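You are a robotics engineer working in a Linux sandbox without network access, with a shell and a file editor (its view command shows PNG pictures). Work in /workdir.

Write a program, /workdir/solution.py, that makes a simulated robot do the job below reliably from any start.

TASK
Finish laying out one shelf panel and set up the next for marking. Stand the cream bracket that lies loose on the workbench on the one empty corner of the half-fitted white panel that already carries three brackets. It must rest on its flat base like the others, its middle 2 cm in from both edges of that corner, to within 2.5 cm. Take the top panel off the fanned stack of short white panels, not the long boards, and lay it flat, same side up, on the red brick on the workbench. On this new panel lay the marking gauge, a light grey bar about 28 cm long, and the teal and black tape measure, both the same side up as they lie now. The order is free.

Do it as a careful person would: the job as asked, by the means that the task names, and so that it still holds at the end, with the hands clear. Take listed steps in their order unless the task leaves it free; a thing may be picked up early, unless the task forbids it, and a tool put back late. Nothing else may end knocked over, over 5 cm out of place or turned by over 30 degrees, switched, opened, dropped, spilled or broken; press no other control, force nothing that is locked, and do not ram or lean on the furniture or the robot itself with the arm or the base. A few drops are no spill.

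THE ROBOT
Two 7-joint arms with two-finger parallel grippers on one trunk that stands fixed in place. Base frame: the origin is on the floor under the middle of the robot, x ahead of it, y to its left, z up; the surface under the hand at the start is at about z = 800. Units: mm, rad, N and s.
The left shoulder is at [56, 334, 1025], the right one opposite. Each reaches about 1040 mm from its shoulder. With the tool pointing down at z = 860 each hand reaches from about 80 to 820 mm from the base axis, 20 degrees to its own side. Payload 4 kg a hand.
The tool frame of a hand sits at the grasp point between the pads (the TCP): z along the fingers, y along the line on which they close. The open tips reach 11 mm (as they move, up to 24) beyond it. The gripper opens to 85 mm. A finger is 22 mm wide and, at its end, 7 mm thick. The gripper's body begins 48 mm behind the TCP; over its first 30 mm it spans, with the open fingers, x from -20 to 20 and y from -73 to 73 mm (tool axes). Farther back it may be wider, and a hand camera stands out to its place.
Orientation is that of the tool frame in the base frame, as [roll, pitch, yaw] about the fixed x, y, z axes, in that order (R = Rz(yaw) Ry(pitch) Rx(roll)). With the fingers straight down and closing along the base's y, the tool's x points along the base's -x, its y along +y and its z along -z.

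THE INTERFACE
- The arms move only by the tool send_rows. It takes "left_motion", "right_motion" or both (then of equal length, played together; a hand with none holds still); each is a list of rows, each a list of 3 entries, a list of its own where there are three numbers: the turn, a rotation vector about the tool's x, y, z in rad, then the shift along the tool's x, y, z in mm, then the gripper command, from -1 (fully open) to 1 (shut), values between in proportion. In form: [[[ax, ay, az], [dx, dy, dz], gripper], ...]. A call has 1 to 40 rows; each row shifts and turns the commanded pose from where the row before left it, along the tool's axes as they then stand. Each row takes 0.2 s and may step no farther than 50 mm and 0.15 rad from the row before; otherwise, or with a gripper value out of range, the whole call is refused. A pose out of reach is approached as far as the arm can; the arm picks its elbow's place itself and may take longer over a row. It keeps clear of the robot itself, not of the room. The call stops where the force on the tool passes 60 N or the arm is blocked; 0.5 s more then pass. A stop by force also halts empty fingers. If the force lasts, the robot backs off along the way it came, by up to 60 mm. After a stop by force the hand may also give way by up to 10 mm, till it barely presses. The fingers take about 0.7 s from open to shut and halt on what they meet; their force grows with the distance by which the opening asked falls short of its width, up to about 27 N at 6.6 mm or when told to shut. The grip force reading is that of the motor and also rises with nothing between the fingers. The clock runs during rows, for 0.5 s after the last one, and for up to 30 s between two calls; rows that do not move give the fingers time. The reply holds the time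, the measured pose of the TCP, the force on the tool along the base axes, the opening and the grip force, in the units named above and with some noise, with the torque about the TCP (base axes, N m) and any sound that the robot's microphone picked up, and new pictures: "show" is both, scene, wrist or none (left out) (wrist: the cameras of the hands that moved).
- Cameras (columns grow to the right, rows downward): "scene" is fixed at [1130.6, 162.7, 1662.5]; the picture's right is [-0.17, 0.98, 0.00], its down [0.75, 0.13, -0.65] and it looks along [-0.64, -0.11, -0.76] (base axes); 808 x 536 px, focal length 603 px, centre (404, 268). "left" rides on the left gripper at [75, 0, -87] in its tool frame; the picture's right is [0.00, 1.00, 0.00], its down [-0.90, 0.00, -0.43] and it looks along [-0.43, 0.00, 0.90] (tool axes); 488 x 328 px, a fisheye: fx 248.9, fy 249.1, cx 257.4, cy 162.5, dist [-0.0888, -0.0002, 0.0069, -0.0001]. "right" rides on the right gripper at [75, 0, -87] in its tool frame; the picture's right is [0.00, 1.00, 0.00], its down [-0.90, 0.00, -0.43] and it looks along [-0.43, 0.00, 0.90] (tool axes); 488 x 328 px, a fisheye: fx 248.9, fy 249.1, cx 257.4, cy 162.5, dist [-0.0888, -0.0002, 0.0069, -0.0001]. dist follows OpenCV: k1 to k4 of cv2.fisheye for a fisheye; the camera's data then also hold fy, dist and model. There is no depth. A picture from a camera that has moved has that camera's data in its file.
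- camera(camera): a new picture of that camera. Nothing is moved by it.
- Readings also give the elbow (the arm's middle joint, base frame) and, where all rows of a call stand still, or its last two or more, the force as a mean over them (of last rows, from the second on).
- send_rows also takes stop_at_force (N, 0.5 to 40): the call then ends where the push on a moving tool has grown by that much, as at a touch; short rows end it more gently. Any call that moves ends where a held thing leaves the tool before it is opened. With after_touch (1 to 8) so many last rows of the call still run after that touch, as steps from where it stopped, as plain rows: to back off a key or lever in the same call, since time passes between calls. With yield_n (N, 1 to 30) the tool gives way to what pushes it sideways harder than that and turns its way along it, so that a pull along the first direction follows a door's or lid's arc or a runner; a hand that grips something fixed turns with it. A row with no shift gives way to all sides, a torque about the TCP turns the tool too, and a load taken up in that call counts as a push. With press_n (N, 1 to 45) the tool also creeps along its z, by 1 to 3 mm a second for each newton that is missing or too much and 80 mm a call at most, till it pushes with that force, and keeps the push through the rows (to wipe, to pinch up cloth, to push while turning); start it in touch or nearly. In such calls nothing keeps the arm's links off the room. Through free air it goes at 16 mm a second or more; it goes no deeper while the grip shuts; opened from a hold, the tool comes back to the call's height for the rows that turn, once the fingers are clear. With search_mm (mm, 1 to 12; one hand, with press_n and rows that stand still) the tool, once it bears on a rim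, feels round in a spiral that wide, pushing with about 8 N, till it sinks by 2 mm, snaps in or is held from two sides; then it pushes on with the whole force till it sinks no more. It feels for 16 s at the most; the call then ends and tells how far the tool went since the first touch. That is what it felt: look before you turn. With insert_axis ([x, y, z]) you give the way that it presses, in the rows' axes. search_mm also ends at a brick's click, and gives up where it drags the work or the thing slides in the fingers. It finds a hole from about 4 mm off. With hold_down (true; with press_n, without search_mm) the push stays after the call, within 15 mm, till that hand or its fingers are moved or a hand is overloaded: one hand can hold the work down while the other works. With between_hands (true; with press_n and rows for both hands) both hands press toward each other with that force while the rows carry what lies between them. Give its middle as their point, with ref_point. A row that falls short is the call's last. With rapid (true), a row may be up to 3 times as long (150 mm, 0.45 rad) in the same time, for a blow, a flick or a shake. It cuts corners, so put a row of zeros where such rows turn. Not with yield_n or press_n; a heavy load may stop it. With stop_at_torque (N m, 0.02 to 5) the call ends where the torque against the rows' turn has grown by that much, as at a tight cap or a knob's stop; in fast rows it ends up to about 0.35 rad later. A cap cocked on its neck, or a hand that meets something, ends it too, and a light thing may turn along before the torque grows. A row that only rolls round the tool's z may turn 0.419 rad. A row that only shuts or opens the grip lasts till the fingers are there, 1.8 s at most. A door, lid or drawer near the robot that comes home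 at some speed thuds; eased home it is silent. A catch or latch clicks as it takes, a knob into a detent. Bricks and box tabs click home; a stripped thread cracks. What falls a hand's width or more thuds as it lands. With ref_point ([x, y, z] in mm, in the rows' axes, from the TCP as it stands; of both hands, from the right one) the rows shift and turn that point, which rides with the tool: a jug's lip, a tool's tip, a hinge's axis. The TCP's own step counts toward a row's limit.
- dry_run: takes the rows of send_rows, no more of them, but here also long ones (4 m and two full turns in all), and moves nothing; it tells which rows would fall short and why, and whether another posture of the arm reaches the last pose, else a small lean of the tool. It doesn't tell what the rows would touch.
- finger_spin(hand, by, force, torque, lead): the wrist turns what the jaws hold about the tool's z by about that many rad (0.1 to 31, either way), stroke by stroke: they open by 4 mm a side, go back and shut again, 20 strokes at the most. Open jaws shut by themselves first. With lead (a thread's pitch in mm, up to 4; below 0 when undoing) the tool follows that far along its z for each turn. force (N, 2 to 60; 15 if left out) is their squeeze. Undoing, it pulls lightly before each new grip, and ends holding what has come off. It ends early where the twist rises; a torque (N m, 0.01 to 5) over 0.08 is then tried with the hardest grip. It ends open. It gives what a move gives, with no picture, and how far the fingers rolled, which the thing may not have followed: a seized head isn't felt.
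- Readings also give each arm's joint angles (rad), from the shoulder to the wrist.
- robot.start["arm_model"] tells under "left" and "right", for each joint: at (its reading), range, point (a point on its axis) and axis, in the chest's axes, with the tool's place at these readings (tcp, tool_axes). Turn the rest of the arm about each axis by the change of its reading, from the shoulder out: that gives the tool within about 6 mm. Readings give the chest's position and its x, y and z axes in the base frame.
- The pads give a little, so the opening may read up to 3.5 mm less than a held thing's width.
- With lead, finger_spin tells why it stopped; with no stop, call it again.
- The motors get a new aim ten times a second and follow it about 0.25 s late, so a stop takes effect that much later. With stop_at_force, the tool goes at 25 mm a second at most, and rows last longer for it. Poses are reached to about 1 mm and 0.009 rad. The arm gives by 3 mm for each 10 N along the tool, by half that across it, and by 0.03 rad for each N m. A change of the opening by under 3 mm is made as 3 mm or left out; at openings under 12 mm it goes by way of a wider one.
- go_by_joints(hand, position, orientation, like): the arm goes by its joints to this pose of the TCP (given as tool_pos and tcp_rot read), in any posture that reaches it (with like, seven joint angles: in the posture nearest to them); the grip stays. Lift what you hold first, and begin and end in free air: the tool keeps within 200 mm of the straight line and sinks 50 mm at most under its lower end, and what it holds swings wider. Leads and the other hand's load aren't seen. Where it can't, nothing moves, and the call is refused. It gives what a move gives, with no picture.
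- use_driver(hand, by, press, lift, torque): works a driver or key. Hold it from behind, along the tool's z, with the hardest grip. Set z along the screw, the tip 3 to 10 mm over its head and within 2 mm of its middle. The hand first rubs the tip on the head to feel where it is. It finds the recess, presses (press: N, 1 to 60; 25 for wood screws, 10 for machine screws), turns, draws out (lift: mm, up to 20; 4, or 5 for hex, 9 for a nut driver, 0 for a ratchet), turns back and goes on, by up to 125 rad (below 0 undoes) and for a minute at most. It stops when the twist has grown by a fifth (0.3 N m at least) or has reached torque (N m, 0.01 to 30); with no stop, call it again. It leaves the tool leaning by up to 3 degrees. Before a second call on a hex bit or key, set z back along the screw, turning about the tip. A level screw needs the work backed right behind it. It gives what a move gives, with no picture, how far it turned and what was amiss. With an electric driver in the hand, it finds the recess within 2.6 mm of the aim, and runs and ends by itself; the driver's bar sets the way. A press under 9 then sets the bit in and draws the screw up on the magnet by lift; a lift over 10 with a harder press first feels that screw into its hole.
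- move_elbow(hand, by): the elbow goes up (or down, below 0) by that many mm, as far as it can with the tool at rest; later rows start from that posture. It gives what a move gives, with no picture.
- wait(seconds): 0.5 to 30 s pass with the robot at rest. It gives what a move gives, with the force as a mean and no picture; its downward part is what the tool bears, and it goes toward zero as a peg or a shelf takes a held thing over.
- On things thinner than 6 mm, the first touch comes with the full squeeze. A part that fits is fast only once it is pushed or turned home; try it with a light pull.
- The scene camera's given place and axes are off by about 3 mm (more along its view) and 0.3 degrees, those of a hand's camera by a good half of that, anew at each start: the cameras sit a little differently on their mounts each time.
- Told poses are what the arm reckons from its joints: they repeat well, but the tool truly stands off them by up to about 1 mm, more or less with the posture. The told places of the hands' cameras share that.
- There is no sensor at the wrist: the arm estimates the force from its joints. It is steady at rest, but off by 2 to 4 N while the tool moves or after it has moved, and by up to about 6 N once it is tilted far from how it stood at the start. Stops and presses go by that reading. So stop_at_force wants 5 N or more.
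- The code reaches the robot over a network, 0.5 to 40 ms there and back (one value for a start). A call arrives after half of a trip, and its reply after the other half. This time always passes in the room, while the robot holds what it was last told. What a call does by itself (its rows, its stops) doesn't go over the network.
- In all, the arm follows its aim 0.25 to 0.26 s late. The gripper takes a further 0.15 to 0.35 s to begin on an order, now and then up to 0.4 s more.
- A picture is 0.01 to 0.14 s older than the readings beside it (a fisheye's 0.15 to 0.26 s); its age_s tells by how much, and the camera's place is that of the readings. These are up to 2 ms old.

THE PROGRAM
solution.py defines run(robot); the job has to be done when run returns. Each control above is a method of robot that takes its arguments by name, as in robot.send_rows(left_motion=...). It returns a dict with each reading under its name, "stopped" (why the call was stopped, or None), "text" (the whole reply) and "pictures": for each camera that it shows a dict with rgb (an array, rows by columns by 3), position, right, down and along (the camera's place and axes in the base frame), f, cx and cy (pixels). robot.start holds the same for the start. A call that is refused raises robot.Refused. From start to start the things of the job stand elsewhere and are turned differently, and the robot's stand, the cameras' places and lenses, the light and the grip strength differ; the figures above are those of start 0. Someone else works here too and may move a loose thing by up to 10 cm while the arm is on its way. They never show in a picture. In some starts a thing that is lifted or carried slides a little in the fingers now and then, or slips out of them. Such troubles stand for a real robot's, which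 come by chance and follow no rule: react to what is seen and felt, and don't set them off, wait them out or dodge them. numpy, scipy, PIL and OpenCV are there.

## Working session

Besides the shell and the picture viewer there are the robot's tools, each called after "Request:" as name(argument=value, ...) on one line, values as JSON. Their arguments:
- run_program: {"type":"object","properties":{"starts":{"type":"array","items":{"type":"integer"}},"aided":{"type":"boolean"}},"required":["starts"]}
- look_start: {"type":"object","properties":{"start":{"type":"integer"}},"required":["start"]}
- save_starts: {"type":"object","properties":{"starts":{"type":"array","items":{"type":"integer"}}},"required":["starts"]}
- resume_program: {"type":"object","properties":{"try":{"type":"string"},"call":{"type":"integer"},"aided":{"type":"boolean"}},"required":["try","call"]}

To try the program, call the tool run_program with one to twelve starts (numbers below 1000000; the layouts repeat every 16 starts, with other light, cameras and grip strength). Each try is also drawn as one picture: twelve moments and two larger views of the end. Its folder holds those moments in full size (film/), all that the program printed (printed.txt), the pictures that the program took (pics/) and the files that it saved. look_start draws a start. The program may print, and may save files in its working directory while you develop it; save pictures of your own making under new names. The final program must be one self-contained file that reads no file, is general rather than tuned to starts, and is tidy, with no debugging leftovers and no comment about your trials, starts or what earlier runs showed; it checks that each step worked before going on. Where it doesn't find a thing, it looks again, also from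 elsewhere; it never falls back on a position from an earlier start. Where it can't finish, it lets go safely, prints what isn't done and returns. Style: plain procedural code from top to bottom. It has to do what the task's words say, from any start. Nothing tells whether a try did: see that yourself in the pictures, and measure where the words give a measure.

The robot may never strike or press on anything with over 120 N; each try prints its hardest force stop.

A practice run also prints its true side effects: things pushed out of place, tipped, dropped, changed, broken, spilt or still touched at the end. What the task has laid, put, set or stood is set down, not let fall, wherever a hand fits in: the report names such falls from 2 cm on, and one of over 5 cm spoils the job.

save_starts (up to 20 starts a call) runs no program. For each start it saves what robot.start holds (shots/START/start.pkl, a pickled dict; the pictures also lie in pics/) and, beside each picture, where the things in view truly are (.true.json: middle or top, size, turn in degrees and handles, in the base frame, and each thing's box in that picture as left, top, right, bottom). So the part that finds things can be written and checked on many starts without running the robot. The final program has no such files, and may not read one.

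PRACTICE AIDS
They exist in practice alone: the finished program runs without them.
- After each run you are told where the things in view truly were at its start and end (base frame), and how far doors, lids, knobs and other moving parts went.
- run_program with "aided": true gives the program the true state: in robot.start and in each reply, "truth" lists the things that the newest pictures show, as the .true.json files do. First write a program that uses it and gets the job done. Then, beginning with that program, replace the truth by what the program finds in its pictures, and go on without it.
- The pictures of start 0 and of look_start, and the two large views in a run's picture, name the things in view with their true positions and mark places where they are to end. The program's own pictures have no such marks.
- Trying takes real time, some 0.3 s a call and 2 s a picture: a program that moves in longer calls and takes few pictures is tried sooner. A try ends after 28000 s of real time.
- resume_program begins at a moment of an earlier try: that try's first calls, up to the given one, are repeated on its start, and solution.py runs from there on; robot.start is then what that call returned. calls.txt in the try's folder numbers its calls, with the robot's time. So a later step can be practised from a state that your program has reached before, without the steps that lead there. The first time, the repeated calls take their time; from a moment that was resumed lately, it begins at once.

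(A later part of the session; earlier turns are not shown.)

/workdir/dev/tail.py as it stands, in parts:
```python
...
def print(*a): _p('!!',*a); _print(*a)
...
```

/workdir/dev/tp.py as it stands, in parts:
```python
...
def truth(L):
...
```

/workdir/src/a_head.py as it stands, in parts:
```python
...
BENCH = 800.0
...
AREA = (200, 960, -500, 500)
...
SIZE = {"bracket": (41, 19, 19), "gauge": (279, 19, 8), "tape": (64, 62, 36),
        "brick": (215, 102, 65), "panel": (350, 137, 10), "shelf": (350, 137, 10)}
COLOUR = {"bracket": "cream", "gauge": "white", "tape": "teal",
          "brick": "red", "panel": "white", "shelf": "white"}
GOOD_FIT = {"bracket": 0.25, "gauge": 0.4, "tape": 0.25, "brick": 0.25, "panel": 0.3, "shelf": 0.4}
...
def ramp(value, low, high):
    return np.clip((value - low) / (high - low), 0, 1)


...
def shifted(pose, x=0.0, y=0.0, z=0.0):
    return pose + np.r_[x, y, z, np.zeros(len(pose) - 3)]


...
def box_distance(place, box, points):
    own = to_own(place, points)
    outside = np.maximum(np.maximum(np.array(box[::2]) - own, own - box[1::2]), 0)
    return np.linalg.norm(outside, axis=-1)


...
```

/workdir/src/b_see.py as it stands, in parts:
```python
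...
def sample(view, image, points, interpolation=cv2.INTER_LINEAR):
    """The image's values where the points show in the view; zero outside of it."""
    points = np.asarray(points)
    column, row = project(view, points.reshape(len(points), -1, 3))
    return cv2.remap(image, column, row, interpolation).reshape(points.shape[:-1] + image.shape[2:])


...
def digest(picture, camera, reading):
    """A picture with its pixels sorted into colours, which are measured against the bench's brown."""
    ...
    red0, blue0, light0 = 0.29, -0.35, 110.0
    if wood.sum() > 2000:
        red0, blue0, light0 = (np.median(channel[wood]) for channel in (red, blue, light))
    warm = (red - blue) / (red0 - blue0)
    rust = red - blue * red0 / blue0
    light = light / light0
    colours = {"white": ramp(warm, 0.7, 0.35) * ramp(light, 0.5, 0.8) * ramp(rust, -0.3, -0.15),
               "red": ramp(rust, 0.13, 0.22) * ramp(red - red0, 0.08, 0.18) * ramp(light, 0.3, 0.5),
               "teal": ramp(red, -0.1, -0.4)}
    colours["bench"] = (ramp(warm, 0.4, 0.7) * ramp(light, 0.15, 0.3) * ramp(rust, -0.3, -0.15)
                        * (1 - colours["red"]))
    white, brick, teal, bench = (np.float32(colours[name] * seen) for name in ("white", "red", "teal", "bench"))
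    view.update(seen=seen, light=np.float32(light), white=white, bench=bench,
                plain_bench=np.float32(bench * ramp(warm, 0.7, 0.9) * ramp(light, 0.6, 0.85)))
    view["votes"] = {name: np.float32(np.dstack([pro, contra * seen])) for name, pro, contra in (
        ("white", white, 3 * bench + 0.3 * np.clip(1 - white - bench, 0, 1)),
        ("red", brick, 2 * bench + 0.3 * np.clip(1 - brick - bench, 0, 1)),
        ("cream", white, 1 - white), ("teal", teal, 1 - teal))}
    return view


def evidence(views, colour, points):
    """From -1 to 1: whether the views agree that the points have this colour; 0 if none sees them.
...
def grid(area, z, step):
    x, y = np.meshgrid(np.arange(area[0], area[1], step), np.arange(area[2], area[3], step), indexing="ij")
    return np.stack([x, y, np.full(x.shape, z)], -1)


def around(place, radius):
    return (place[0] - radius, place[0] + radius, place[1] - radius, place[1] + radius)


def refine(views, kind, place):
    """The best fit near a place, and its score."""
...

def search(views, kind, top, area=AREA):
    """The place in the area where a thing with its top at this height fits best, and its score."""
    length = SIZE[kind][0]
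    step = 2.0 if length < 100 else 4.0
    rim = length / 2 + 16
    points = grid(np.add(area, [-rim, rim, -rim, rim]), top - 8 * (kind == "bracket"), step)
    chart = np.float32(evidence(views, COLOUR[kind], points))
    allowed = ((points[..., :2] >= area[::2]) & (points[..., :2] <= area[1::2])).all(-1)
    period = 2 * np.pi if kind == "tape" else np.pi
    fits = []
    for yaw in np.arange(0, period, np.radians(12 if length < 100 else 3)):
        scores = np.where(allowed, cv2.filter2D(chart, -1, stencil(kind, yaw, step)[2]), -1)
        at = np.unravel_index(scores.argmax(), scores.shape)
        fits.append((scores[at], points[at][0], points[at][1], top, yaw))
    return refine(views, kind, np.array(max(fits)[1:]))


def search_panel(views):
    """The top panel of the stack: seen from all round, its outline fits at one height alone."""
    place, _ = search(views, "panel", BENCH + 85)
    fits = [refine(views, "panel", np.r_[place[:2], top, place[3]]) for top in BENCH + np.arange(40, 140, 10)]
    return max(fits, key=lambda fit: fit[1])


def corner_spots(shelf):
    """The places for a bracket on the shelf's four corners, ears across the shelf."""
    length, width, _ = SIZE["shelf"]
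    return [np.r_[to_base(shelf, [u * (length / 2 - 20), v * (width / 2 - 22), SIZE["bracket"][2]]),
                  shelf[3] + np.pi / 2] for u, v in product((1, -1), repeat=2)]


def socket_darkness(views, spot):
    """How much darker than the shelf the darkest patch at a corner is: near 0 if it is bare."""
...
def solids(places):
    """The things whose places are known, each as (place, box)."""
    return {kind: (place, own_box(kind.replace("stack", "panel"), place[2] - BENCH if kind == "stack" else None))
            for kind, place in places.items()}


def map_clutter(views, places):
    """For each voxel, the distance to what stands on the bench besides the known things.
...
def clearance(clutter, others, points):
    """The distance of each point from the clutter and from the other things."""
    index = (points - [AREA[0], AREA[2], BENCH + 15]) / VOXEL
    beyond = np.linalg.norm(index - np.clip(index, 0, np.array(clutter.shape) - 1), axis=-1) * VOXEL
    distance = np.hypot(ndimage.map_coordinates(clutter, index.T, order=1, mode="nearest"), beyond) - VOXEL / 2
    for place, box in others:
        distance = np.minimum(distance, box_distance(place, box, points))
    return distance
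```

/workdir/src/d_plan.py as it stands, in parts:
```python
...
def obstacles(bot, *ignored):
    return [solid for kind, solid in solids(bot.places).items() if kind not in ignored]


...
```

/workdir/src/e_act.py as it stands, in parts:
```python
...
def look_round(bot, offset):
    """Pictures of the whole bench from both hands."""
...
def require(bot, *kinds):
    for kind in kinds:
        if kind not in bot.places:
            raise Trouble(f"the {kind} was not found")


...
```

```bash
cd /workdir && cat src/e_act.py && cat dev/tail.py && cat dev/build.sh && cat dev/tp.py && cat dev/tile.py && ls runs dev
```

```text
# ---------------------------------------------------------------- doing

def look_round(bot, offset):
    """Pictures of the whole bench from both hands."""
    views = []
    for x, lean, right, left in ((450, 0.1, -300, 60), (450, 0.1, -80, 300), (600, 0.42, -80, 300),
                                 (600, 0.42, -300, 60), (765, 0.5, -280, 80), (765, 0.5, -80, 280)):
        travel(bot, {hand: within_reach(hand, np.array([x - offset, y + offset, TRAVEL + 45, np.pi, lean, 0]))
                     for hand, y in (("left", left), ("right", right))})
        views += look(bot, HANDS)
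    park(bot)
    return views


def survey(bot, views):
    """Find what is still to be moved and where it goes, and map what else stands on the bench."""
    wanted = {"shelf", "bracket", "brick", "panel", "gauge", "tape"} - bot.laid
    if "panel" in bot.laid:
        wanted.remove("brick")
    for offset in (0, 45):
        views = views + look_round(bot, offset)
        for kind in sorted(wanted):
            place, score = search_panel(views) if kind == "panel" else search(views, kind, BENCH + SIZE[kind][2])
            bot.places.pop(kind, None)
            if score > GOOD_FIT[kind]:
                bot.places[kind] = place
        wanted -= set(bot.places)
        if not wanted:
            break
    if "panel" in bot.places and "stack" not in bot.places:
        bot.places["stack"] = shifted(bot.places["panel"], z=-SIZE["panel"][2])
    if "shelf" in bot.places and "bracket" not in bot.laid:
        spots = corner_spots(bot.places["shelf"])
        darkness = np.nan_to_num([socket_darkness(views, spot) for spot in spots], nan=1)
        bot.corner = spots[darkness.argmin()] if darkness.min() < 0.3 else None
    bot.clutter = map_clutter(views, bot.places)


def require(bot, *kinds):
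    for kind in kinds:
        if kind not in bot.places:
            raise Trouble(f"the {kind} was not found")


def find_again(bot, hand, kind):
    """Look for a thing round its last place from where the hand stands, else from higher up too."""
    last = bot.places[kind]
    views = look(bot, [hand])
    place, score = search(views, kind, last[2], around(last, 20))
    if score < GOOD_FIT[kind] + 0.1 or np.linalg.norm(place[:2] - last[:2]) > 10:
        for sideways in (-60, 60):
            travel(bot, {hand: within_reach(hand, np.r_[last[0] - 30, last[1] + sideways, TRAVEL, np.pi, 0.42, 0])})
            views += look(bot, [hand])
        place, score = search(views, kind, last[2], around(last, 125))
    if score < GOOD_FIT[kind]:
        raise Trouble(f"the {kind} is no longer where it was")
    place[3] = last[3] + wrap(place[3] - last[3], 2 * np.pi if kind == "tape" else np.pi)
    bot.places[kind] = place
    return len(views) == 1 and abs(place[3] - last[3]) < (0.08 if kind == "gauge" else 0.25)


def choose(bot, kind, goals):
    """The best plan that the arm can carry out."""
    place = bot.places[kind]
    for plan in plan_move(bot, kind, goals):
        hand = plan.grip.hand
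        park(bot, [other for other in HANDS if other != hand])
        way = way_over(bot, hand, plan.grip.path[0])
        winding = [0, 0, 0, way[-1][3] - plan.grip.path[0][3], 0, 0]
        if feasible(bot, {hand: way + [pose + winding for pose in plan.grip.path[1:] + carry_path(plan, place)[1:]]}):
            return plan
    raise Trouble(f"there is no way to move the {kind}")


def check_hold(bot, hand, kind, width):
    if abs(bot.reading[hand + "_grip_width"] - width) > 5:
        raise Trouble(f"the {kind} slipped out of the fingers")


def bring(bot, kind, goals):
    """Pick up a small thing and set it down at one of the goals."""
    for _ in range(4):
        plan = choose(bot, kind, goals)
        hand, grip = plan.grip.hand, plan.grip
        bot.opening[hand] = OPEN
        travel(bot, {hand: grip.path[0]})
        if find_again(bot, hand, kind):
            break
    else:
        raise Trouble(f"the {kind} was not seen twice in the same place")
    place = bot.places[kind]
    high, near, grasp = approach(kind, place, grip)
    bot.opening[hand] = grip.opening
    move(bot, {hand: [high, shifted(near, z=10)]}, step=20, stop_at_force=12)
    if feel_along(bot, {hand: grasp}, 4, 9) and measured(bot.reading, hand)[2] > grasp[2] + 3:
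        raise Trouble(f"the fingers met something on their way to the {kind}")
    width = set_fingers(bot, hand, 0.0)
    if not -9 < width - grip.width < 7:
        raise Trouble(f"the fingers did not close on the {kind}")

    path = carry_path(plan, place)
    drop = path[-1]
    bot.holding = hand
    for legs, step in ((path[1:3], 5), (path[2:4], 15), (path[3:6], 18)):
        move(bot, {hand: legs}, step=step, turn=0.1)
        check_hold(bot, hand, kind, width)
    for _ in range(2):
        touched = feel_along(bot, {hand: shifted(drop, z=-8)}, 1.5, 6)
        if not touched or measured(bot.reading, hand)[2] < drop[2] + 3:
            break
    check_hold(bot, hand, kind, width)
    if not touched:
        raise Trouble(f"nothing was felt under the {kind}")
    set_fingers(bot, hand, grip.opening)
    bot.holding = None
    bot.places[kind] = plan.goal
    high, near, _ = approach(kind, plan.goal, grip)
    move(bot, {hand: [near]}, step=10)
    bot.opening[hand] = OPEN
    move(bot, {hand: [high]})
    return hand


def lay_small(bot, kind):
    require(bot, kind, "shelf" if kind == "bracket" else "panel")
    if kind == "bracket" and bot.corner is None:
        raise Trouble("no bare corner was found on the half-fitted panel")
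    hand = bring(bot, kind, goals_of(bot, kind))
    confirm(bot, kind, look(bot, [hand]))


def confirm(bot, kind, views):
    bot.laid.add(kind)


def clamp_force(bot, place):
    """The lesser of the forces with which the hands press on the panel."""
    normal = heading(place[3] + np.pi / 2)
    return min(SIDE[hand] * normal @ bot.reading[hand + "_force"][:2] for hand in HANDS)


def carry_panel(bot, places, step):
    dense = subdivided([places], step, 0.03)[0]
    stopped = play(bot, clamp_paths(dense), between_hands=True, press_n=CLAMP_FORCE)
    if stopped or clamp_force(bot, places[-1]) < 6:
        raise Trouble(f"the panel was lost on its way ({stopped or 'no force'})")


def set_panel_down(bot, over, goal):
    carry_panel(bot, [over, shifted(goal, z=7)], 6)
    touched = play(bot, clamp_paths(subdivided([[shifted(goal, z=7), shifted(goal, z=-7)]], 1, 1)[0]),
                   stop_at_force=6)
    if not touched:
        raise Trouble("nothing was felt under the panel")
    move(bot, {hand: [pose] for hand, pose in clamp(goal, 14, 1).items()}, step=3)
    move(bot, {hand: [pose] for hand, pose in clamp(goal, 25, 110).items()}, step=20)
    bot.places["panel"] = goal


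def lay_panel(bot):
    require(bot, "panel", "brick")
    start = bot.places["panel"]
    start[3] = wrap(start[3], np.pi)
    waiting = [kind for kind in ("gauge", "tape") if kind in bot.places]
    plans = plan_panel(bot, waiting)
    for kind in waiting:
        if plans and plans[0].access[kind] > ASIDE_COST:
            bring(bot, kind, goals_aside(bot, kind, plans[0].goal))
            plans = plan_panel(bot, waiting)
    park(bot)
    bot.opening = dict.fromkeys(HANDS, OPEN)
    travel(bot, clamp(start, 50, TRAVEL - start[2]))
    move(bot, {hand: [pose] for hand, pose in clamp(start, 20, 90).items()})
    start, score = refine(look(bot, HANDS), "panel", start)
    if score < GOOD_FIT["panel"] or np.linalg.norm(start[:2] - bot.places["panel"][:2]) > 12:
        raise Trouble("the top panel is no longer where it was")

    move(bot, {hand: [pose] for hand, pose in clamp(start, -25, 35).items()}, step=15)
    if not feel_along(bot, clamp(start, -25, -5), 1.5, 7):
        raise Trouble("the top panel was not felt")
    lowest = np.mean([posed(np.array([[-11, 0, tip_reach(OPEN)]]), [measured(bot.reading, hand)])[0, 0, 2]
                      for hand in HANDS])
    start[2] = lowest
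    move(bot, {hand: [clamp(start, gap, 22)[hand] for gap in (-25, 14)] for hand in HANDS}, step=10)

    for plan in plans[:8]:
        route = panel_route(start, plan.goal, panel_rise(bot, start, plan.goal))
        if feasible(bot, clamp_paths(subdivided([route + [plan.goal]], 30, 0.1)[0], 3)):
            break
    else:
        raise Trouble("there is no way to carry the panel to the brick")
    if feel_along(bot, clamp(start, 14), 3, 9):
        raise Trouble("the fingers met something beside the panel")
    move(bot, {hand: [pose] for hand, pose in clamp(start, 3).items()}, step=2)
    carry_panel(bot, [start] * 10, 1)
    carry_panel(bot, route[:2], 5)
    carry_panel(bot, route[1:], 12)
    look(bot, ["scene", *HANDS])
    set_panel_down(bot, route[-1], plan.goal)
    confirm(bot, "panel", look(bot, HANDS))


def let_go(bot):
    """Set down what a hand still holds, open the fingers and take the hands aside."""
    hand = bot.holding
    if hand and bot.reading[hand + "_grip_width"] > 5:
        here = measured(bot.reading, hand)
        feel_along(bot, {hand: shifted(here, z=BENCH + 15 - here[2])}, 3, 8)
    bot.holding = None
    for hand in HANDS:
        if bot.opening[hand] < 5:
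            set_fingers(bot, hand, min(bot.reading[hand + "_grip_width"] + 22, OPEN))
    play(bot, from_here(bot, {hand: way_over(bot, hand, measured(bot.reading, hand))[:1] for hand in HANDS}, 15, 0.1))
    bot.opening = dict.fromkeys(HANDS, OPEN)
    park(bot)


def run(robot):
    bot = SimpleNamespace(robot=robot, reading=robot.start, opening=dict.fromkeys(HANDS, OPEN), holding=None,
                          places={}, laid=set(), corner=None, clutter=None)
    survey(bot, [digest(robot.start["pictures"][hand], hand, robot.start) for hand in HANDS])
    for kind in ("bracket", "panel", "gauge", "tape"):
        for _ in range(3):
            try:
                lay_panel(bot) if kind == "panel" else lay_small(bot, kind)
                break
            except Trouble as trouble:
                print(trouble)
                let_go(bot)
                survey(bot, [])
    look_round(bot, 0)


# ======== development wrapper ========
import pickle as _pk, time as _tm, traceback as _tb
_LOG=[]; _TXT=[]; _stack=[]
def _p(*a): _TXT.append(' '.join(str(x) for x in a))
def _r(x): return np.round(np.array(x,float),2).tolist()
class _Proxy:
    def __init__(s,r): s.r=r; s.start=r.start; s.Refused=r.Refused; s.last=r.start; s.n=0; s.note(r.start,'start')
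    def note(s,r,name):
        for c,p in (r.get('pictures') or {}).items():
            _LOG.append(dict(cam=c,tag='/'.join(_stack),n=s.n,pic=p,truth=r.get('truth'),read={k:v for k,v in s.last.items() if k not in('pictures','truth','text')}))
    def __getattr__(s,name):
        def f(**kw):
            s.n+=1
            r=getattr(s.r,name)(**kw)
            if 'left_tool_pos' in r: s.last=r
            s.note(r,name)
            if name=='dry_run': _p(s.n,'dry',r['text'][:200])
            elif name!='camera':
                hs=[h for h in HANDS if h+'_motion' in kw or kw.get('hand')==h]
                _p(s.n,f"t{r['time_s']}",'/'.join(_stack[-2:]),name if name!='send_rows' else '',' | '.join(f"{h[0]} {r[h+'_tool_pos']} F{r[h+'_force']} w{r[h+'_grip_width']} q7 {r[h+'_joint angles'][6]:.1f} q3 {r[h+'_joint angles'][2]:.1f}" for h in hs),(r['stopped'] or '')[:110],' '.join(l for l in r['text'].split('\n') if 'reach' in l or 'sound' in l or 'heard' in l or 'micro' in l)[:200])
            return r
        return f
def _trace(name,show=None):
    g=globals()[name]
    def f(*a,**k):
        _stack.append(name+''.join(':'+x for x in a if isinstance(x,str))); t=_tm.process_time()
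        try: o=g(*a,**k)
        finally: tag=_stack.pop()
        if show: _p('  *',tag,show(o,*a),f'{_tm.process_time()-t:.1f}s')
        return o
    globals()[name]=f
for _n in ('look_round','bring','lay_panel','let_go','find_again','confirm','carry_panel','set_panel_down','park','feel_along','lay_small'): _trace(_n)
_trace('survey',lambda o,bot,*a:({k:_r(v) for k,v in bot.places.items()},bot.corner))
_trace('search',lambda o,*a:(_r(o[0]),round(float(o[1]),2)))
_trace('search_panel',lambda o,*a:(_r(o[0]),round(float(o[1]),2)))
_trace('choose',lambda o,*a:({k:(_r(v) if k!='hand' else v) for k,v in vars(o.grip).items() if k!='path'},_r(o.goal),o.rise,_r(o.exit),_r(o.cost)))
_trace('plan_panel',lambda o,*a:[(_r(p.goal),_r(p.cost),_r(list(p.access.values()))) for p in o[:2]])
_trace('panel_rise',lambda o,*a:o)
_run=run; _print=print
def print(*a): _p('!!',*a); _print(*a)
def run(robot):
    try: _run(_Proxy(robot))
    except Exception: _print(_tb.format_exc()[-900:])
    finally:
        _pk.dump(_LOG,open('log.pkl','wb')); open('trace.txt','w').write('\n'.join(_TXT))
#!/bin/bash
cd /workdir; cat src/*.py > solution.py; [ "$1" = final ] || cat dev/tail.py >> solution.py
python3 -m py_compile solution.py && rm -rf __pycache__ && wc -l solution.py
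import sys,pickle,time,glob
src=''.join(open(f).read() for f in sorted(glob.glob('/workdir/src/[a-c]_*.py'))); exec(src)
def truth(L):
    T={}
    for e in L:
        for t in e['truth'] or []:
            if 'centre' not in t or 'size' not in t: continue
            n=t['name']; c=t['centre']
            k={'brick':'brick','marking gauge strip':'gauge','tape measure':'tape','half-fitted shelf panel':'shelf'}.get(n)
            if n=='shelf panel' and c[2]>880: k='panel'
            if n=='shelf bracket' and c[2]<812: k='bracket'
            if k: T.setdefault(k,np.array([c[0],c[1],t['foot_top_z'][1],np.radians(t['yaw'])]))
    T.setdefault('shelf',np.array([T['panel'][0]+80,T['panel'][1]-506,810,0]))
    return T
ims=[]
for d in sys.argv[1:]:
    L=pickle.load(open(d+'/log.pkl','rb')); T=truth(L); t0=time.time()
    views=[digest(e['pic'],e['cam'],e['read']) for e in L if e['cam']!='scene']
    P={}; o=d
    for k in SIZE:
        p,s=search_panel(views) if k=='panel' else search(views,k,BENCH+SIZE[k][2])
        P[k]=p; e=p-T[k]
        o+=f" | {k} {s:.2f} {e[0]:.0f},{e[1]:.0f},{e[2]:.0f},{np.degrees(wrap(e[3],2*np.pi if k=='tape' else np.pi)):.0f}"
    print(o,[round(socket_darkness(views,c),2) for c in corner_spots(P['shelf'])],round(time.time()-t0,1))
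    t0=time.time(); P['stack']=shifted(P['panel'],z=-10)
    C=map_clutter(views,P); print('map',round(time.time()-t0,1))
    H=((C==0)*np.arange(1,C.shape[2]+1)).max(2)*5
    im=cv2.applyColorMap(np.uint8(H*1.25),cv2.COLORMAP_TURBO)
    g=grid(AREA,800,5.0); 
    for k,(p,b) in solids(P).items():
        g[...,2]=p[2]; im[box_distance(p,b,g)==0]=(255,255,255) if k!='brick' else (150,150,255)
    ims.append(cv2.resize(im,None,fx=2.4,fy=2.4,interpolation=0))
v=views[5]; cls=np.uint8(255*np.clip(np.dstack([v['white']+v['teal'],v['white']+v['bench']*0.5+v['teal'],v['white']+v['red']])+0.2*~v['seen'][...,None],0,1))
top=np.hstack(ims[:3]); bot=np.hstack([v['rgb'][:,:,::-1],cls]); W=max(top.shape[1],bot.shape[1])
cv2.imwrite('/workdir/dev/t.png',np.vstack([cv2.copyMakeBorder(i,0,0,0,W-i.shape[1],0) for i in (top,bot)]))
import sys,cv2,numpy as np
out=sys.argv[1]; cols=int(sys.argv[2]); sc=float(sys.argv[3]); ims=[]
for f in sys.argv[4:]:
    im=cv2.imread(f); im=cv2.resize(im,None,fx=sc,fy=sc,interpolation=cv2.INTER_CUBIC if sc>1 else cv2.INTER_AREA)
    cv2.putText(im,f.split('/')[-1][:-4],(5,16),0,0.5,(0,255,255),1); ims.append(im)
H=max(i.shape[0] for i in ims); W=max(i.shape[1] for i in ims)
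ims=[cv2.copyMakeBorder(i,0,H-i.shape[0],0,W-i.shape[1],0) for i in ims]
while len(ims)%cols: ims.append(np.zeros_like(ims[0]))
cv2.imwrite(out,np.vstack([np.hstack(ims[i:i+cols]) for i in range(0,len(ims),cols)]))
dev:
build.sh
c.py
col.py
crop.py
ex1.py
ex2.py
ex3.py
ex4.py
ex5.py
h.py
lib0.py
lib1.py
m0.png
m1.png
m2.png
m3.png
mont.py
summ.py
t.png
tail.py
tile.py
tp.py
vis.py

runs:
002_start0
003_start0
004_start0
004_start9
005_start9
006_start12
006_start3
006_start6
```

```bash
cd /workdir && python3 - <<'E'
import re
s=open('src/b_see.py').read()
s=s.replace('''def search(views, kind, top, area=AREA):
    """The place in the area where a thing with its top at this height fits best, and its score."""''','''def search(views, kind, top, area=AREA, others=()):
    """The place in the area, off the other things, where a thing with its top at this height
    fits best, and its score."""''')
s=s.replace('''    period = 2 * np.pi if kind == "tape" else np.pi
    fits = []''','''    for place, box in others:
        allowed &= box_distance(place, box, points * [1, 1, 0] + [0, 0, place[2]]) > 8
    if kind == "bracket":
        allowed &= cv2.dilate(np.float32(evidence(views, "dark", points + [0, 0, 6])), np.ones((3, 3))) > 0
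    period = 2 * np.pi if kind == "tape" else np.pi
    fits = []''')
s=s.replace('''        ("cream", white, 1 - white), ("teal", teal, 1 - teal))}''','''        ("cream", white, 1 - white), ("teal", teal, 1 - teal), ("dark", dark, 1 - dark))}''')
s=s.replace('''               "teal": ramp(red, -0.1, -0.4)}''','''               "teal": ramp(red, -0.1, -0.4), "dark": ramp(light, 1.0, 0.6)}''')
s=s.replace('''    white, brick, teal, bench = (np.float32(colours[name] * seen) for name in ("white", "red", "teal", "bench"))''','''    white, brick, teal, dark, bench = (np.float32(share * seen) for share in colours.values())''')
open('src/b_see.py','w').write(s)
s=open('dev/tp.py').read()
s=s.replace("v['teal']","v['votes']['teal'][...,0]").replace("v['red']","v['votes']['red'][...,0]")
s=s.replace("    for k in SIZE:\n","    for k in ('shelf','panel','brick','gauge','tape','bracket'):\n").replace("search(views,k,BENCH+SIZE[k][2])","search(views,k,BENCH+SIZE[k][2],AREA,solids(P).values() if k=='bracket' else ())")
s=s.replace("    t0=time.time(); P['stack']","    print(' dark at truth',evidence(views,'dark',grid(around(T['bracket'],4.1),817,2)).round(1).max(), 'no-excl',[np.round(x,2) for x in search(views,'bracket',819)])\n    t0=time.time(); P['stack']")
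open('dev/tp.py','w').write(s)
E
python3 dev/tp.py runs/006_start{3,6,12} runs/004_start{0,9}
```

```text
runs/006_start3 | shelf 0.70 0,2,0,0 | panel 0.59 1,0,0,-0 | brick 0.50 1,2,0,0 | gauge 0.80 1,1,0,0 | tape 0.54 3,0,0,-2 | bracket 0.44 4,-1,0,-7 [np.float32(0.94), np.float32(0.9), np.float32(0.69), np.float32(0.03)] 5.6
 dark at truth 0.2 no-excl [array([ 293.12, -217.72,  819.  ,    0.88]), np.float64(0.44)]
map 1.3
runs/006_start6 | shelf 0.76 0,1,0,0 | panel 0.56 1,0,0,-1 | brick 0.56 2,0,0,0 | gauge 0.87 -1,2,0,0 | tape 0.54 -0,-0,0,-2 | bracket 0.32 589,-221,0,-66 [np.float32(0.92), np.float32(0.88), np.float32(0.56), np.float32(0.04)] 5.7
 dark at truth -0.1 no-excl [array([ 686.01, -358.13,  819.  ,    0.  ]), np.float64(0.39)]
map 1.3
runs/006_start12 | shelf 0.70 2,4,0,0 | panel 0.54 0,-0,0,-0 | brick 0.47 5,0,0,1 | gauge 0.81 3,3,0,-0 | tape 0.45 1,3,0,-1 | bracket 0.30 -236,358,0,26 [np.float32(0.83), np.float32(0.81), np.float32(0.61), np.float32(0.03)] 5.7
 dark at truth -0.3 no-excl [array([212.47, 263.16, 819.  ,   1.09]), np.float64(0.3)]
map 1.2
runs/004_start0 | shelf 0.69 3,3,0,0 | panel 0.59 2,1,0,0 | brick 0.55 2,2,0,1 | gauge 0.86 2,2,0,0 | tape 0.60 2,2,0,-0 | bracket 0.46 2,-1,0,4 [np.float32(0.84), np.float32(0.85), np.float32(0.55), np.float32(0.01)] 5.6
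 dark at truth 0.2 no-excl [array([ 319.57, -298.93,  819.  ,    1.23]), np.float64(0.46)]
map 1.3
runs/004_start9 | shelf 0.74 2,1,0,0 | panel 0.53 2,-2,0,-1 | brick 0.52 3,2,0,0 | gauge 0.84 2,1,0,-0 | tape 0.55 2,-0,0,-2 | bracket 0.33 567,-283,0,-35 [np.float32(0.84), np.float32(0.83), np.float32(0.55), np.float32(0.03)] 5.5
 dark at truth -0.2 no-excl [array([ 784.17, -286.2 ,  819.  ,    1.43]), np.float64(0.6)]
map 1.2
```

View /workdir/dev/t.png

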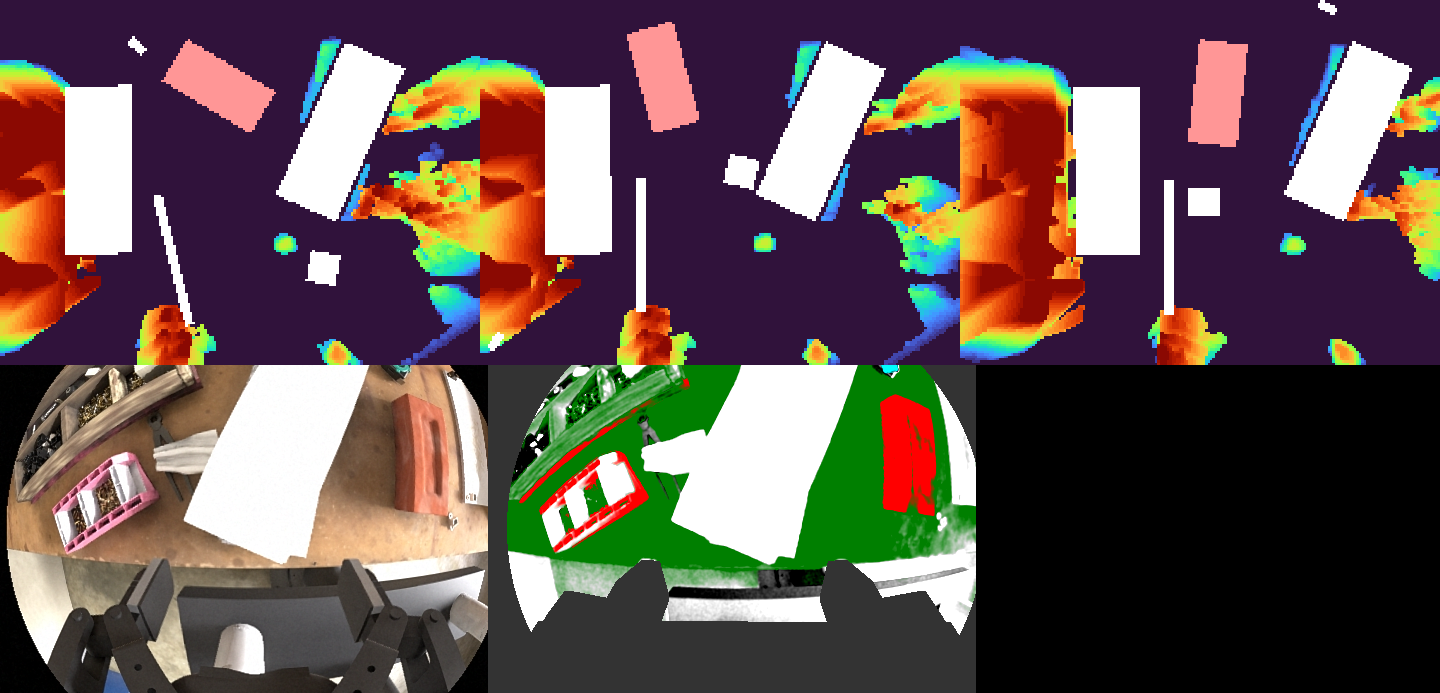

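```bash
cd /workdir && cat > dev/crop.py <<'E'
import sys,pickle,time,glob
src=''.join(open(f).read() for f in sorted(glob.glob('/workdir/src/[a-c]_*.py'))); exec(src)
exec(open('/workdir/dev/tp.py').read().split('ims=[]')[0].split('exec(src)')[1])
rows=[]
for d in sys.argv[2:]:
    L=pickle.load(open(d+'/log.pkl','rb')); T=truth(L)
    views=[digest(e['pic'],e['cam'],e['read']) for e in L if e['cam']!='scene']
    p=T[sys.argv[1]]
    views=[v for v in views if sample(v,np.float32(v['seen']),p[None,:3])[0]>0.5]
    views.sort(key=lambda v:np.linalg.norm(v['position']-p[:3]))
    g=grid(around(p,40),p[2]-8,0.67)[:120,:120]
    r=[]
    for v in views[:5]:
        r.append(sample(v,v['rgb'],g)[:,:,::-1]); 
        r.append(np.uint8(255*np.dstack([sample(v,v['white'],g),np.clip(sample(v,v['light'],g)/2,0,1),sample(v,v['bench'],g)])))
    r+= [np.zeros_like(r[0])]*(10-len(r))
    r.append(np.uint8(np.dstack([127+127*evidence(views,COLOUR[sys.argv[1]],g)]*3)))
    rows.append(np.hstack(r)); print(d,p.round(0),[int(np.linalg.norm(v['position']-p[:3])) for v in views[:5]])
cv2.imwrite('/workdir/dev/t.png',np.vstack(rows))
E
python3 dev/crop.py bracket runs/006_start{3,6,12} runs/004_start{0,9}
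```

```text
runs/006_start3 [ 289. -217.  819.    1.] [393, 428, 502, 520, 663]
runs/006_start6 [ 319. -249.  819.   -3.] [399, 408, 508, 512, 681]
runs/006_start12 [448. -95. 819.  -3.] [361, 381, 390, 416, 534]
runs/004_start0 [ 318. -298.  819.    1.] [380, 415, 438, 520, 708]
runs/004_start9 [ 331. -133.  819.   -3.] [366, 382, 413, 423, 522]
```

View /workdir/dev/t.png

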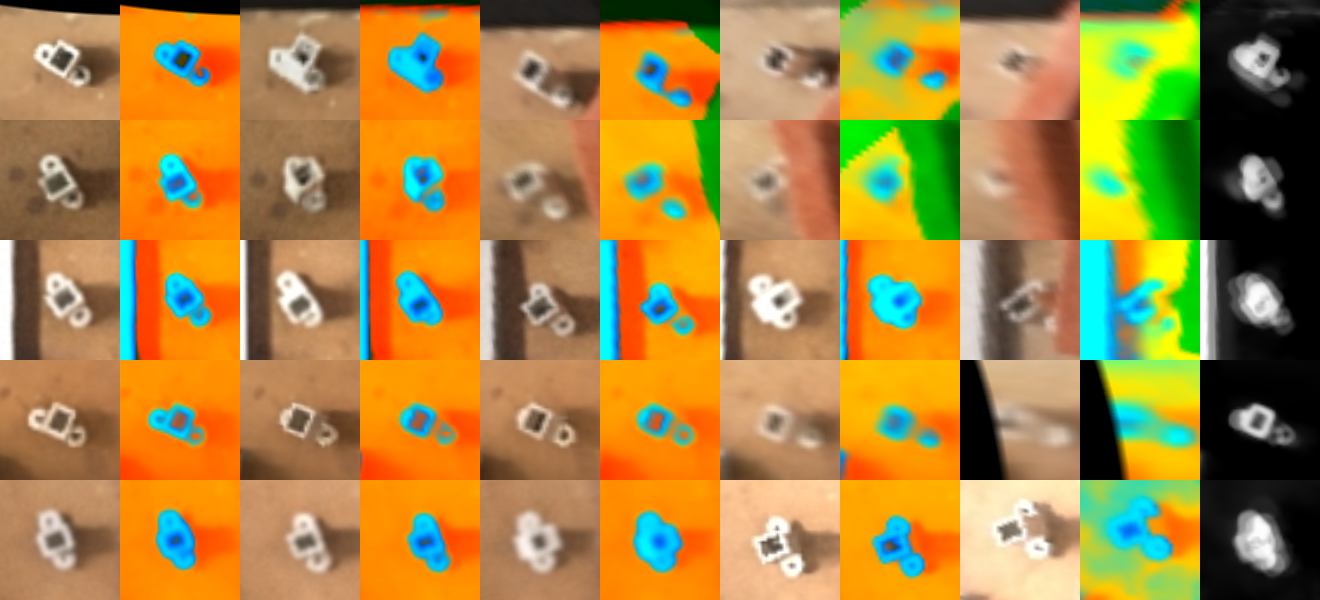

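```bash
cd /workdir && python3 - <<'E'
s=open('src/b_see.py').read()
s=s.replace('''    if kind == "bracket":
        allowed &= cv2.dilate(np.float32(evidence(views, "dark", points + [0, 0, 6])), np.ones((3, 3))) > 0
''','''    if kind == "bracket":
        allowed &= cv2.dilate(np.float32(evidence(views, "hollow", points + [0, 0, 7])), np.ones((3, 3))) > 0
        allowed &= cv2.blur(np.float32(evidence(views, "bench", points)), (29, 29)) > -0.1
''')
s=s.replace('''("dark", dark, 1 - dark))}''','''("bench", bench, 1 - bench),
        ("hollow", hollow, 1 - hollow))}''')
s=s.replace('''"dark": ramp(light, 1.0, 0.6)}''','''
               "hollow": ramp(light / cv2.morphologyEx(light, cv2.MORPH_CLOSE, np.ones((19, 19))), 0.9, 0.7)}''').replace("-0.4), \n","-0.4),\n")
s=s.replace("white, brick, teal, dark, bench =","white, brick, teal, hollow, bench =")
open('src/b_see.py','w').write(s)
s=open('dev/tp.py').read()
s=s.replace("evidence(views,'dark',grid(around(T['bracket'],4.1),817,2)).round(1).max(),","evidence(views,'hollow',grid(around(T['bracket'],4.1),818,2)).round(1).max(),evidence(views,'bench',grid(around(T['bracket'],29),811,2)).mean().round(2),'second',[np.round(x,2) for x in search(views,'bracket',819,AREA,solids(P).values())],")
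open('dev/tp.py','w').write(s)
E
python3 dev/tp.py runs/006_start{3,6,12} runs/004_start{0,9} | cut -c1-330
```

```text
runs/006_start3 | shelf 0.70 0,2,0,0 | panel 0.59 1,0,0,-0 | brick 0.50 1,2,0,0 | gauge 0.80 1,1,0,0 | tape 0.54 3,0,0,-2 | bracket 0.44 4,-1,0,-7 [np.float32(0.94), np.float32(0.9), np.float32(0.69), np.float32(0.03)] 5.6
 dark at truth 0.7 0.51 second [array([780.71, 398.32, 819.  ,   1.19]), np.float64(0.39)] no-excl [array([ 293.12, -217.72,  819.  ,    0.88]), np.float64(0.44)]
map 1.2
runs/006_start6 | shelf 0.76 0,1,0,0 | panel 0.56 1,0,0,-1 | brick 0.56 2,0,0,0 | gauge 0.87 -1,2,0,0 | tape 0.54 -0,-0,0,-2 | bracket 0.48 2,0,0,-0 [np.float32(0.92), np.float32(0.88), np.float32(0.56), np.float32(0.04)] 5.5
 dark at truth 0.9 0.45 second [array([778.52, 398.  , 819.  ,   1.31]), np.float64(0.39)] no-excl [array([ 3.2139e+02, -2.4856e+02,  8.1900e+02,  5.5000e-01]), np.float64(0.48)]
map 1.2
runs/006_start12 | shelf 0.70 2,4,0,0 | panel 0.54 0,-0,0,-0 | brick 0.47 5,0,0,1 | gauge 0.81 3,3,0,-0 | tape 0.45 1,3,0,-1 | bracket 0.52 1,1,0,0 [np.float32(0.83), np.float32(0.81), np.float32(0.61), np.float32(0.03)] 5.1
 dark at truth 0.7 0.44 second [array([783.45, 499.37, 819.  ,   1.09]), np.float64(0.4)] no-excl [array([ 4.4887e+02, -9.4170e+01,  8.1900e+02,  6.3000e-01]), np.float64(0.52)]
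map 1.1
runs/004_start0 | shelf 0.69 3,3,0,0 | panel 0.59 2,1,0,0 | brick 0.55 2,2,0,1 | gauge 0.86 2,2,0,0 | tape 0.60 2,2,0,-0 | bracket 0.46 2,-1,0,4 [np.float32(0.84), np.float32(0.85), np.float32(0.55), np.float32(0.01)] 5.4
 dark at truth 0.9 0.7 second [array([774.02, 460.43, 819.  ,   2.61]), np.float64(0.3)] no-excl [array([ 319.57, -298.93,  819.  ,    1.23]), np.float64(0.46)]
map 1.1
runs/004_start9 | shelf 0.74 2,1,0,0 | panel 0.53 2,-2,0,-1 | brick 0.52 3,2,0,0 | gauge 0.84 2,1,0,-0 | tape 0.55 2,-0,0,-2 | bracket 0.55 0,-0,0,2 [np.float32(0.84), np.float32(0.83), np.float32(0.55), np.float32(0.03)] 5.1
 dark at truth 0.8 0.42 second [array([777.61, 461.29, 819.  ,   2.54]), np.float64(0.31)] no-excl [array([ 3.3136e+02, -1.3335e+02,  8.1900e+02,  3.9000e-01]), np.float64(0.55)]
map 1.1
```

```bash
cd /workdir && python3 - <<'E'
s=open('src/b_see.py').read()
s=s.replace('''def search(views, kind, top, area=AREA, others=()):
    """The place in the area, off the other things, where a thing with its top at this height
    fits best, and its score."""''','''def search(views, kind, top, area=AREA, room=None):
    """The place in the area where a thing with its top at this height fits best, and its score.

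    If given, room tells how far points are from all else that is known to stand there.
    """''')
s=s.replace('''    for place, box in others:
        allowed &= box_distance(place, box, points * [1, 1, 0] + [0, 0, place[2]]) > 8
''','''    if room:
        allowed &= room(points.reshape(-1, 3)).reshape(allowed.shape) > 6
''')
s=s.replace('''        allowed &= cv2.blur(np.float32(evidence(views, "bench", points)), (29, 29)) > -0.1
''','''        allowed &= cv2.blur(np.float32(evidence(views, "bench", points)), (29, 29)) > -0.2
''')
s=s.replace('''    return refine(views, kind, np.array(max(fits)[1:]))''','''    best = np.array(max(fits))
    return refine(views, kind, best[1:]) if best[0] > 0 else (best[1:], 0.0)''')
open('src/b_see.py','w').write(s)

s=open('src/e_act.py').read()
old=s[s.index('def survey('):s.index('def require(')]
new='''def room_for(bot, kind):
    return lambda points: clearance(bot.clutter, obstacles(bot, kind), points)


def survey(bot, views):
    """Find what is still to be moved and where it goes, and map what else stands on the bench."""
    wanted = [kind for kind in ("shelf", "panel", "brick", "gauge", "tape", "bracket")
              if kind not in bot.laid and not (kind == "brick" and "panel" in bot.laid)]
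    for kind in wanted:
        bot.places.pop(kind, None)
    for offset in (0, 45):
        views = views + look_round(bot, offset)
        for kind in wanted:
            if kind == "bracket":
                bot.clutter = map_clutter(views, bot.places)
                place, score = search(views, kind, BENCH + SIZE[kind][2], room=room_for(bot, kind))
            else:
                place, score = search_panel(views) if kind == "panel" else search(views, kind, BENCH + SIZE[kind][2])
            if score > GOOD_FIT[kind]:
                bot.places[kind] = place
                if kind == "panel":
                    bot.places.setdefault("stack", shifted(place, z=-SIZE[kind][2]))
        wanted = [kind for kind in wanted if kind not in bot.places]
        if not wanted:
            break
    if "shelf" in bot.places and "bracket" not in bot.laid:
        spots = corner_spots(bot.places["shelf"])
        darkness = np.nan_to_num([socket_darkness(views, spot) for spot in spots], nan=1)
        bot.corner = spots[darkness.argmin()] if darkness.min() < 0.3 else None
    bot.clutter = map_clutter(views, bot.places)


'''
s=s.replace(old,new)
s=s.replace("around(last, 20))","around(last, 20), room_for(bot, kind))").replace("around(last, 125))","around(last, 125), room_for(bot, kind))")
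open('src/e_act.py','w').write(s)
E
dev/build.sh
```

```text
1061 solution.py
```

Request:
run_program(starts=[9], aided=true)

```text
start 9: the program ran to its end; ended at 298 s after 189 calls; force stops 0; side effects: none; picture: runs/007_start9/film.png
truly, at the start (base frame, mm): shelf bracket middle [331.0, -133.0, 809.0], turned -159.0 degrees; front corner of the half-fitted panel's bare end top [388.0, -293.0, 810.0], turned 0.0 degrees; shelf panel middle [470.0, 256.0, 885.0], turned -24.0 degrees; brick middle [454.0, -8.0, 832.0], turned 177.0 degrees; marking gauge strip middle [800.0, -169.0, 804.0], turned -98.0 degrees; tape measure middle [660.0, 15.0, 818.0], turned 144.0 degrees; shelf panel middle [468.0, 250.0, 875.0], turned -24.0 degrees; shelf panel middle [471.0, 262.0, 865.0], turned -22.0 degrees; shelf panel middle [469.0, 261.0, 855.0], turned -20.0 degrees; shelf bracket middle [390.0, -207.0, 819.0], turned -90.0 degrees; shelf panel middle [470.0, 262.0, 845.0], turned -18.0 degrees; shelf panel middle [471.0, 263.0, 835.0], turned -16.0 degrees; shelf panel middle [466.0, 261.0, 825.0], turned -13.0 degrees; shelf panel middle [459.0, 256.0, 815.0], turned -12.0 degrees; half-fitted shelf panel middle [550.0, -250.0, 805.0], turned 0.0 degrees; shelf panel middle [453.0, 253.0, 805.0], turned -10.0 degrees
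truly, at the end (base frame, mm): shelf bracket middle [397.0, -300.0, 819.0], turned -90.0 degrees; front corner of the half-fitted panel's bare end top [388.0, -293.0, 810.0], turned 0.0 degrees; shelf panel middle [469.0, -17.0, 870.0], turned -49.0 degrees; brick middle [454.0, -8.0, 832.0], turned 177.0 degrees; marking gauge strip middle [781.0, -165.0, 809.0], turned -105.0 degrees; tape measure middle [442.0, -17.0, 893.0], turned 102.0 degrees; long drawer board middle [626.0, -454.0, 885.0], turned -6.0 degrees; long drawer board middle [626.0, -452.0, 875.0], turned -6.0 degrees; crumpled paper wipe middle [435.0, 407.0, 812.0], its own corners [[419.0, 455.0, 808.0], [402.0, 350.0, 805.0], [475.0, 361.0, 813.0], [450.0, 468.0, 815.0]], 67% lying open; long drawer board middle [628.0, -453.0, 865.0], turned -6.0 degrees; steel pincers middle [443.0, 442.0, 805.0], turned -155.0 degrees; pincers handle middle [448.0, 456.0, 804.0], turned to -0.0 degrees (shut 0.0, open 30.0); shelf panel middle [471.0, 262.0, 865.0], turned -22.0 degrees; shelf panel middle [469.0, 249.0, 875.0], turned -25.0 degrees; long drawer board middle [627.0, -449.0, 855.0], turned -6.0 degrees; profile offcut middle [603.0, 473.0, 843.0], turned -72.0 degrees
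truly, parts that move: spray button slides from 0 (shut) to 4 (open) mm: -0 at the start, -0 to -0 on the way, -0 at the end; tape hook slides from 0 (shut) to 400 (open) mm: -0 at the start, -0 to -0 on the way, -0 at the end; tape lock slides from 0 (shut) to 7 (open) mm: 0 at the start, 0 to 0 on the way, 0 at the end; charge gauge key slides from 0 (shut) to 2 (open) mm: -0 at the start, -0 to -0 on the way, -0 at the end; battery release button slides from 0 (shut) to 4 (open) mm: -0 at the start, -0 to -0 on the way, -0 at the end; blower trigger slides from 0 (shut) to 7 (open) mm: -0 at the start, -0 to -0 on the way, -0 at the end; pincers handle turns from 0 (shut) to 30 (open) degrees: -0 at the start, -0 to -0 on the way, -0 at the end
the fingers did not close on the bracket
the right hand did not get where it was sent (stopped in row 7 (right hand): the held thing left the tool; the commanded pose is now the measured one)
there is no way to move the gauge
there is no way to move the gauge
```

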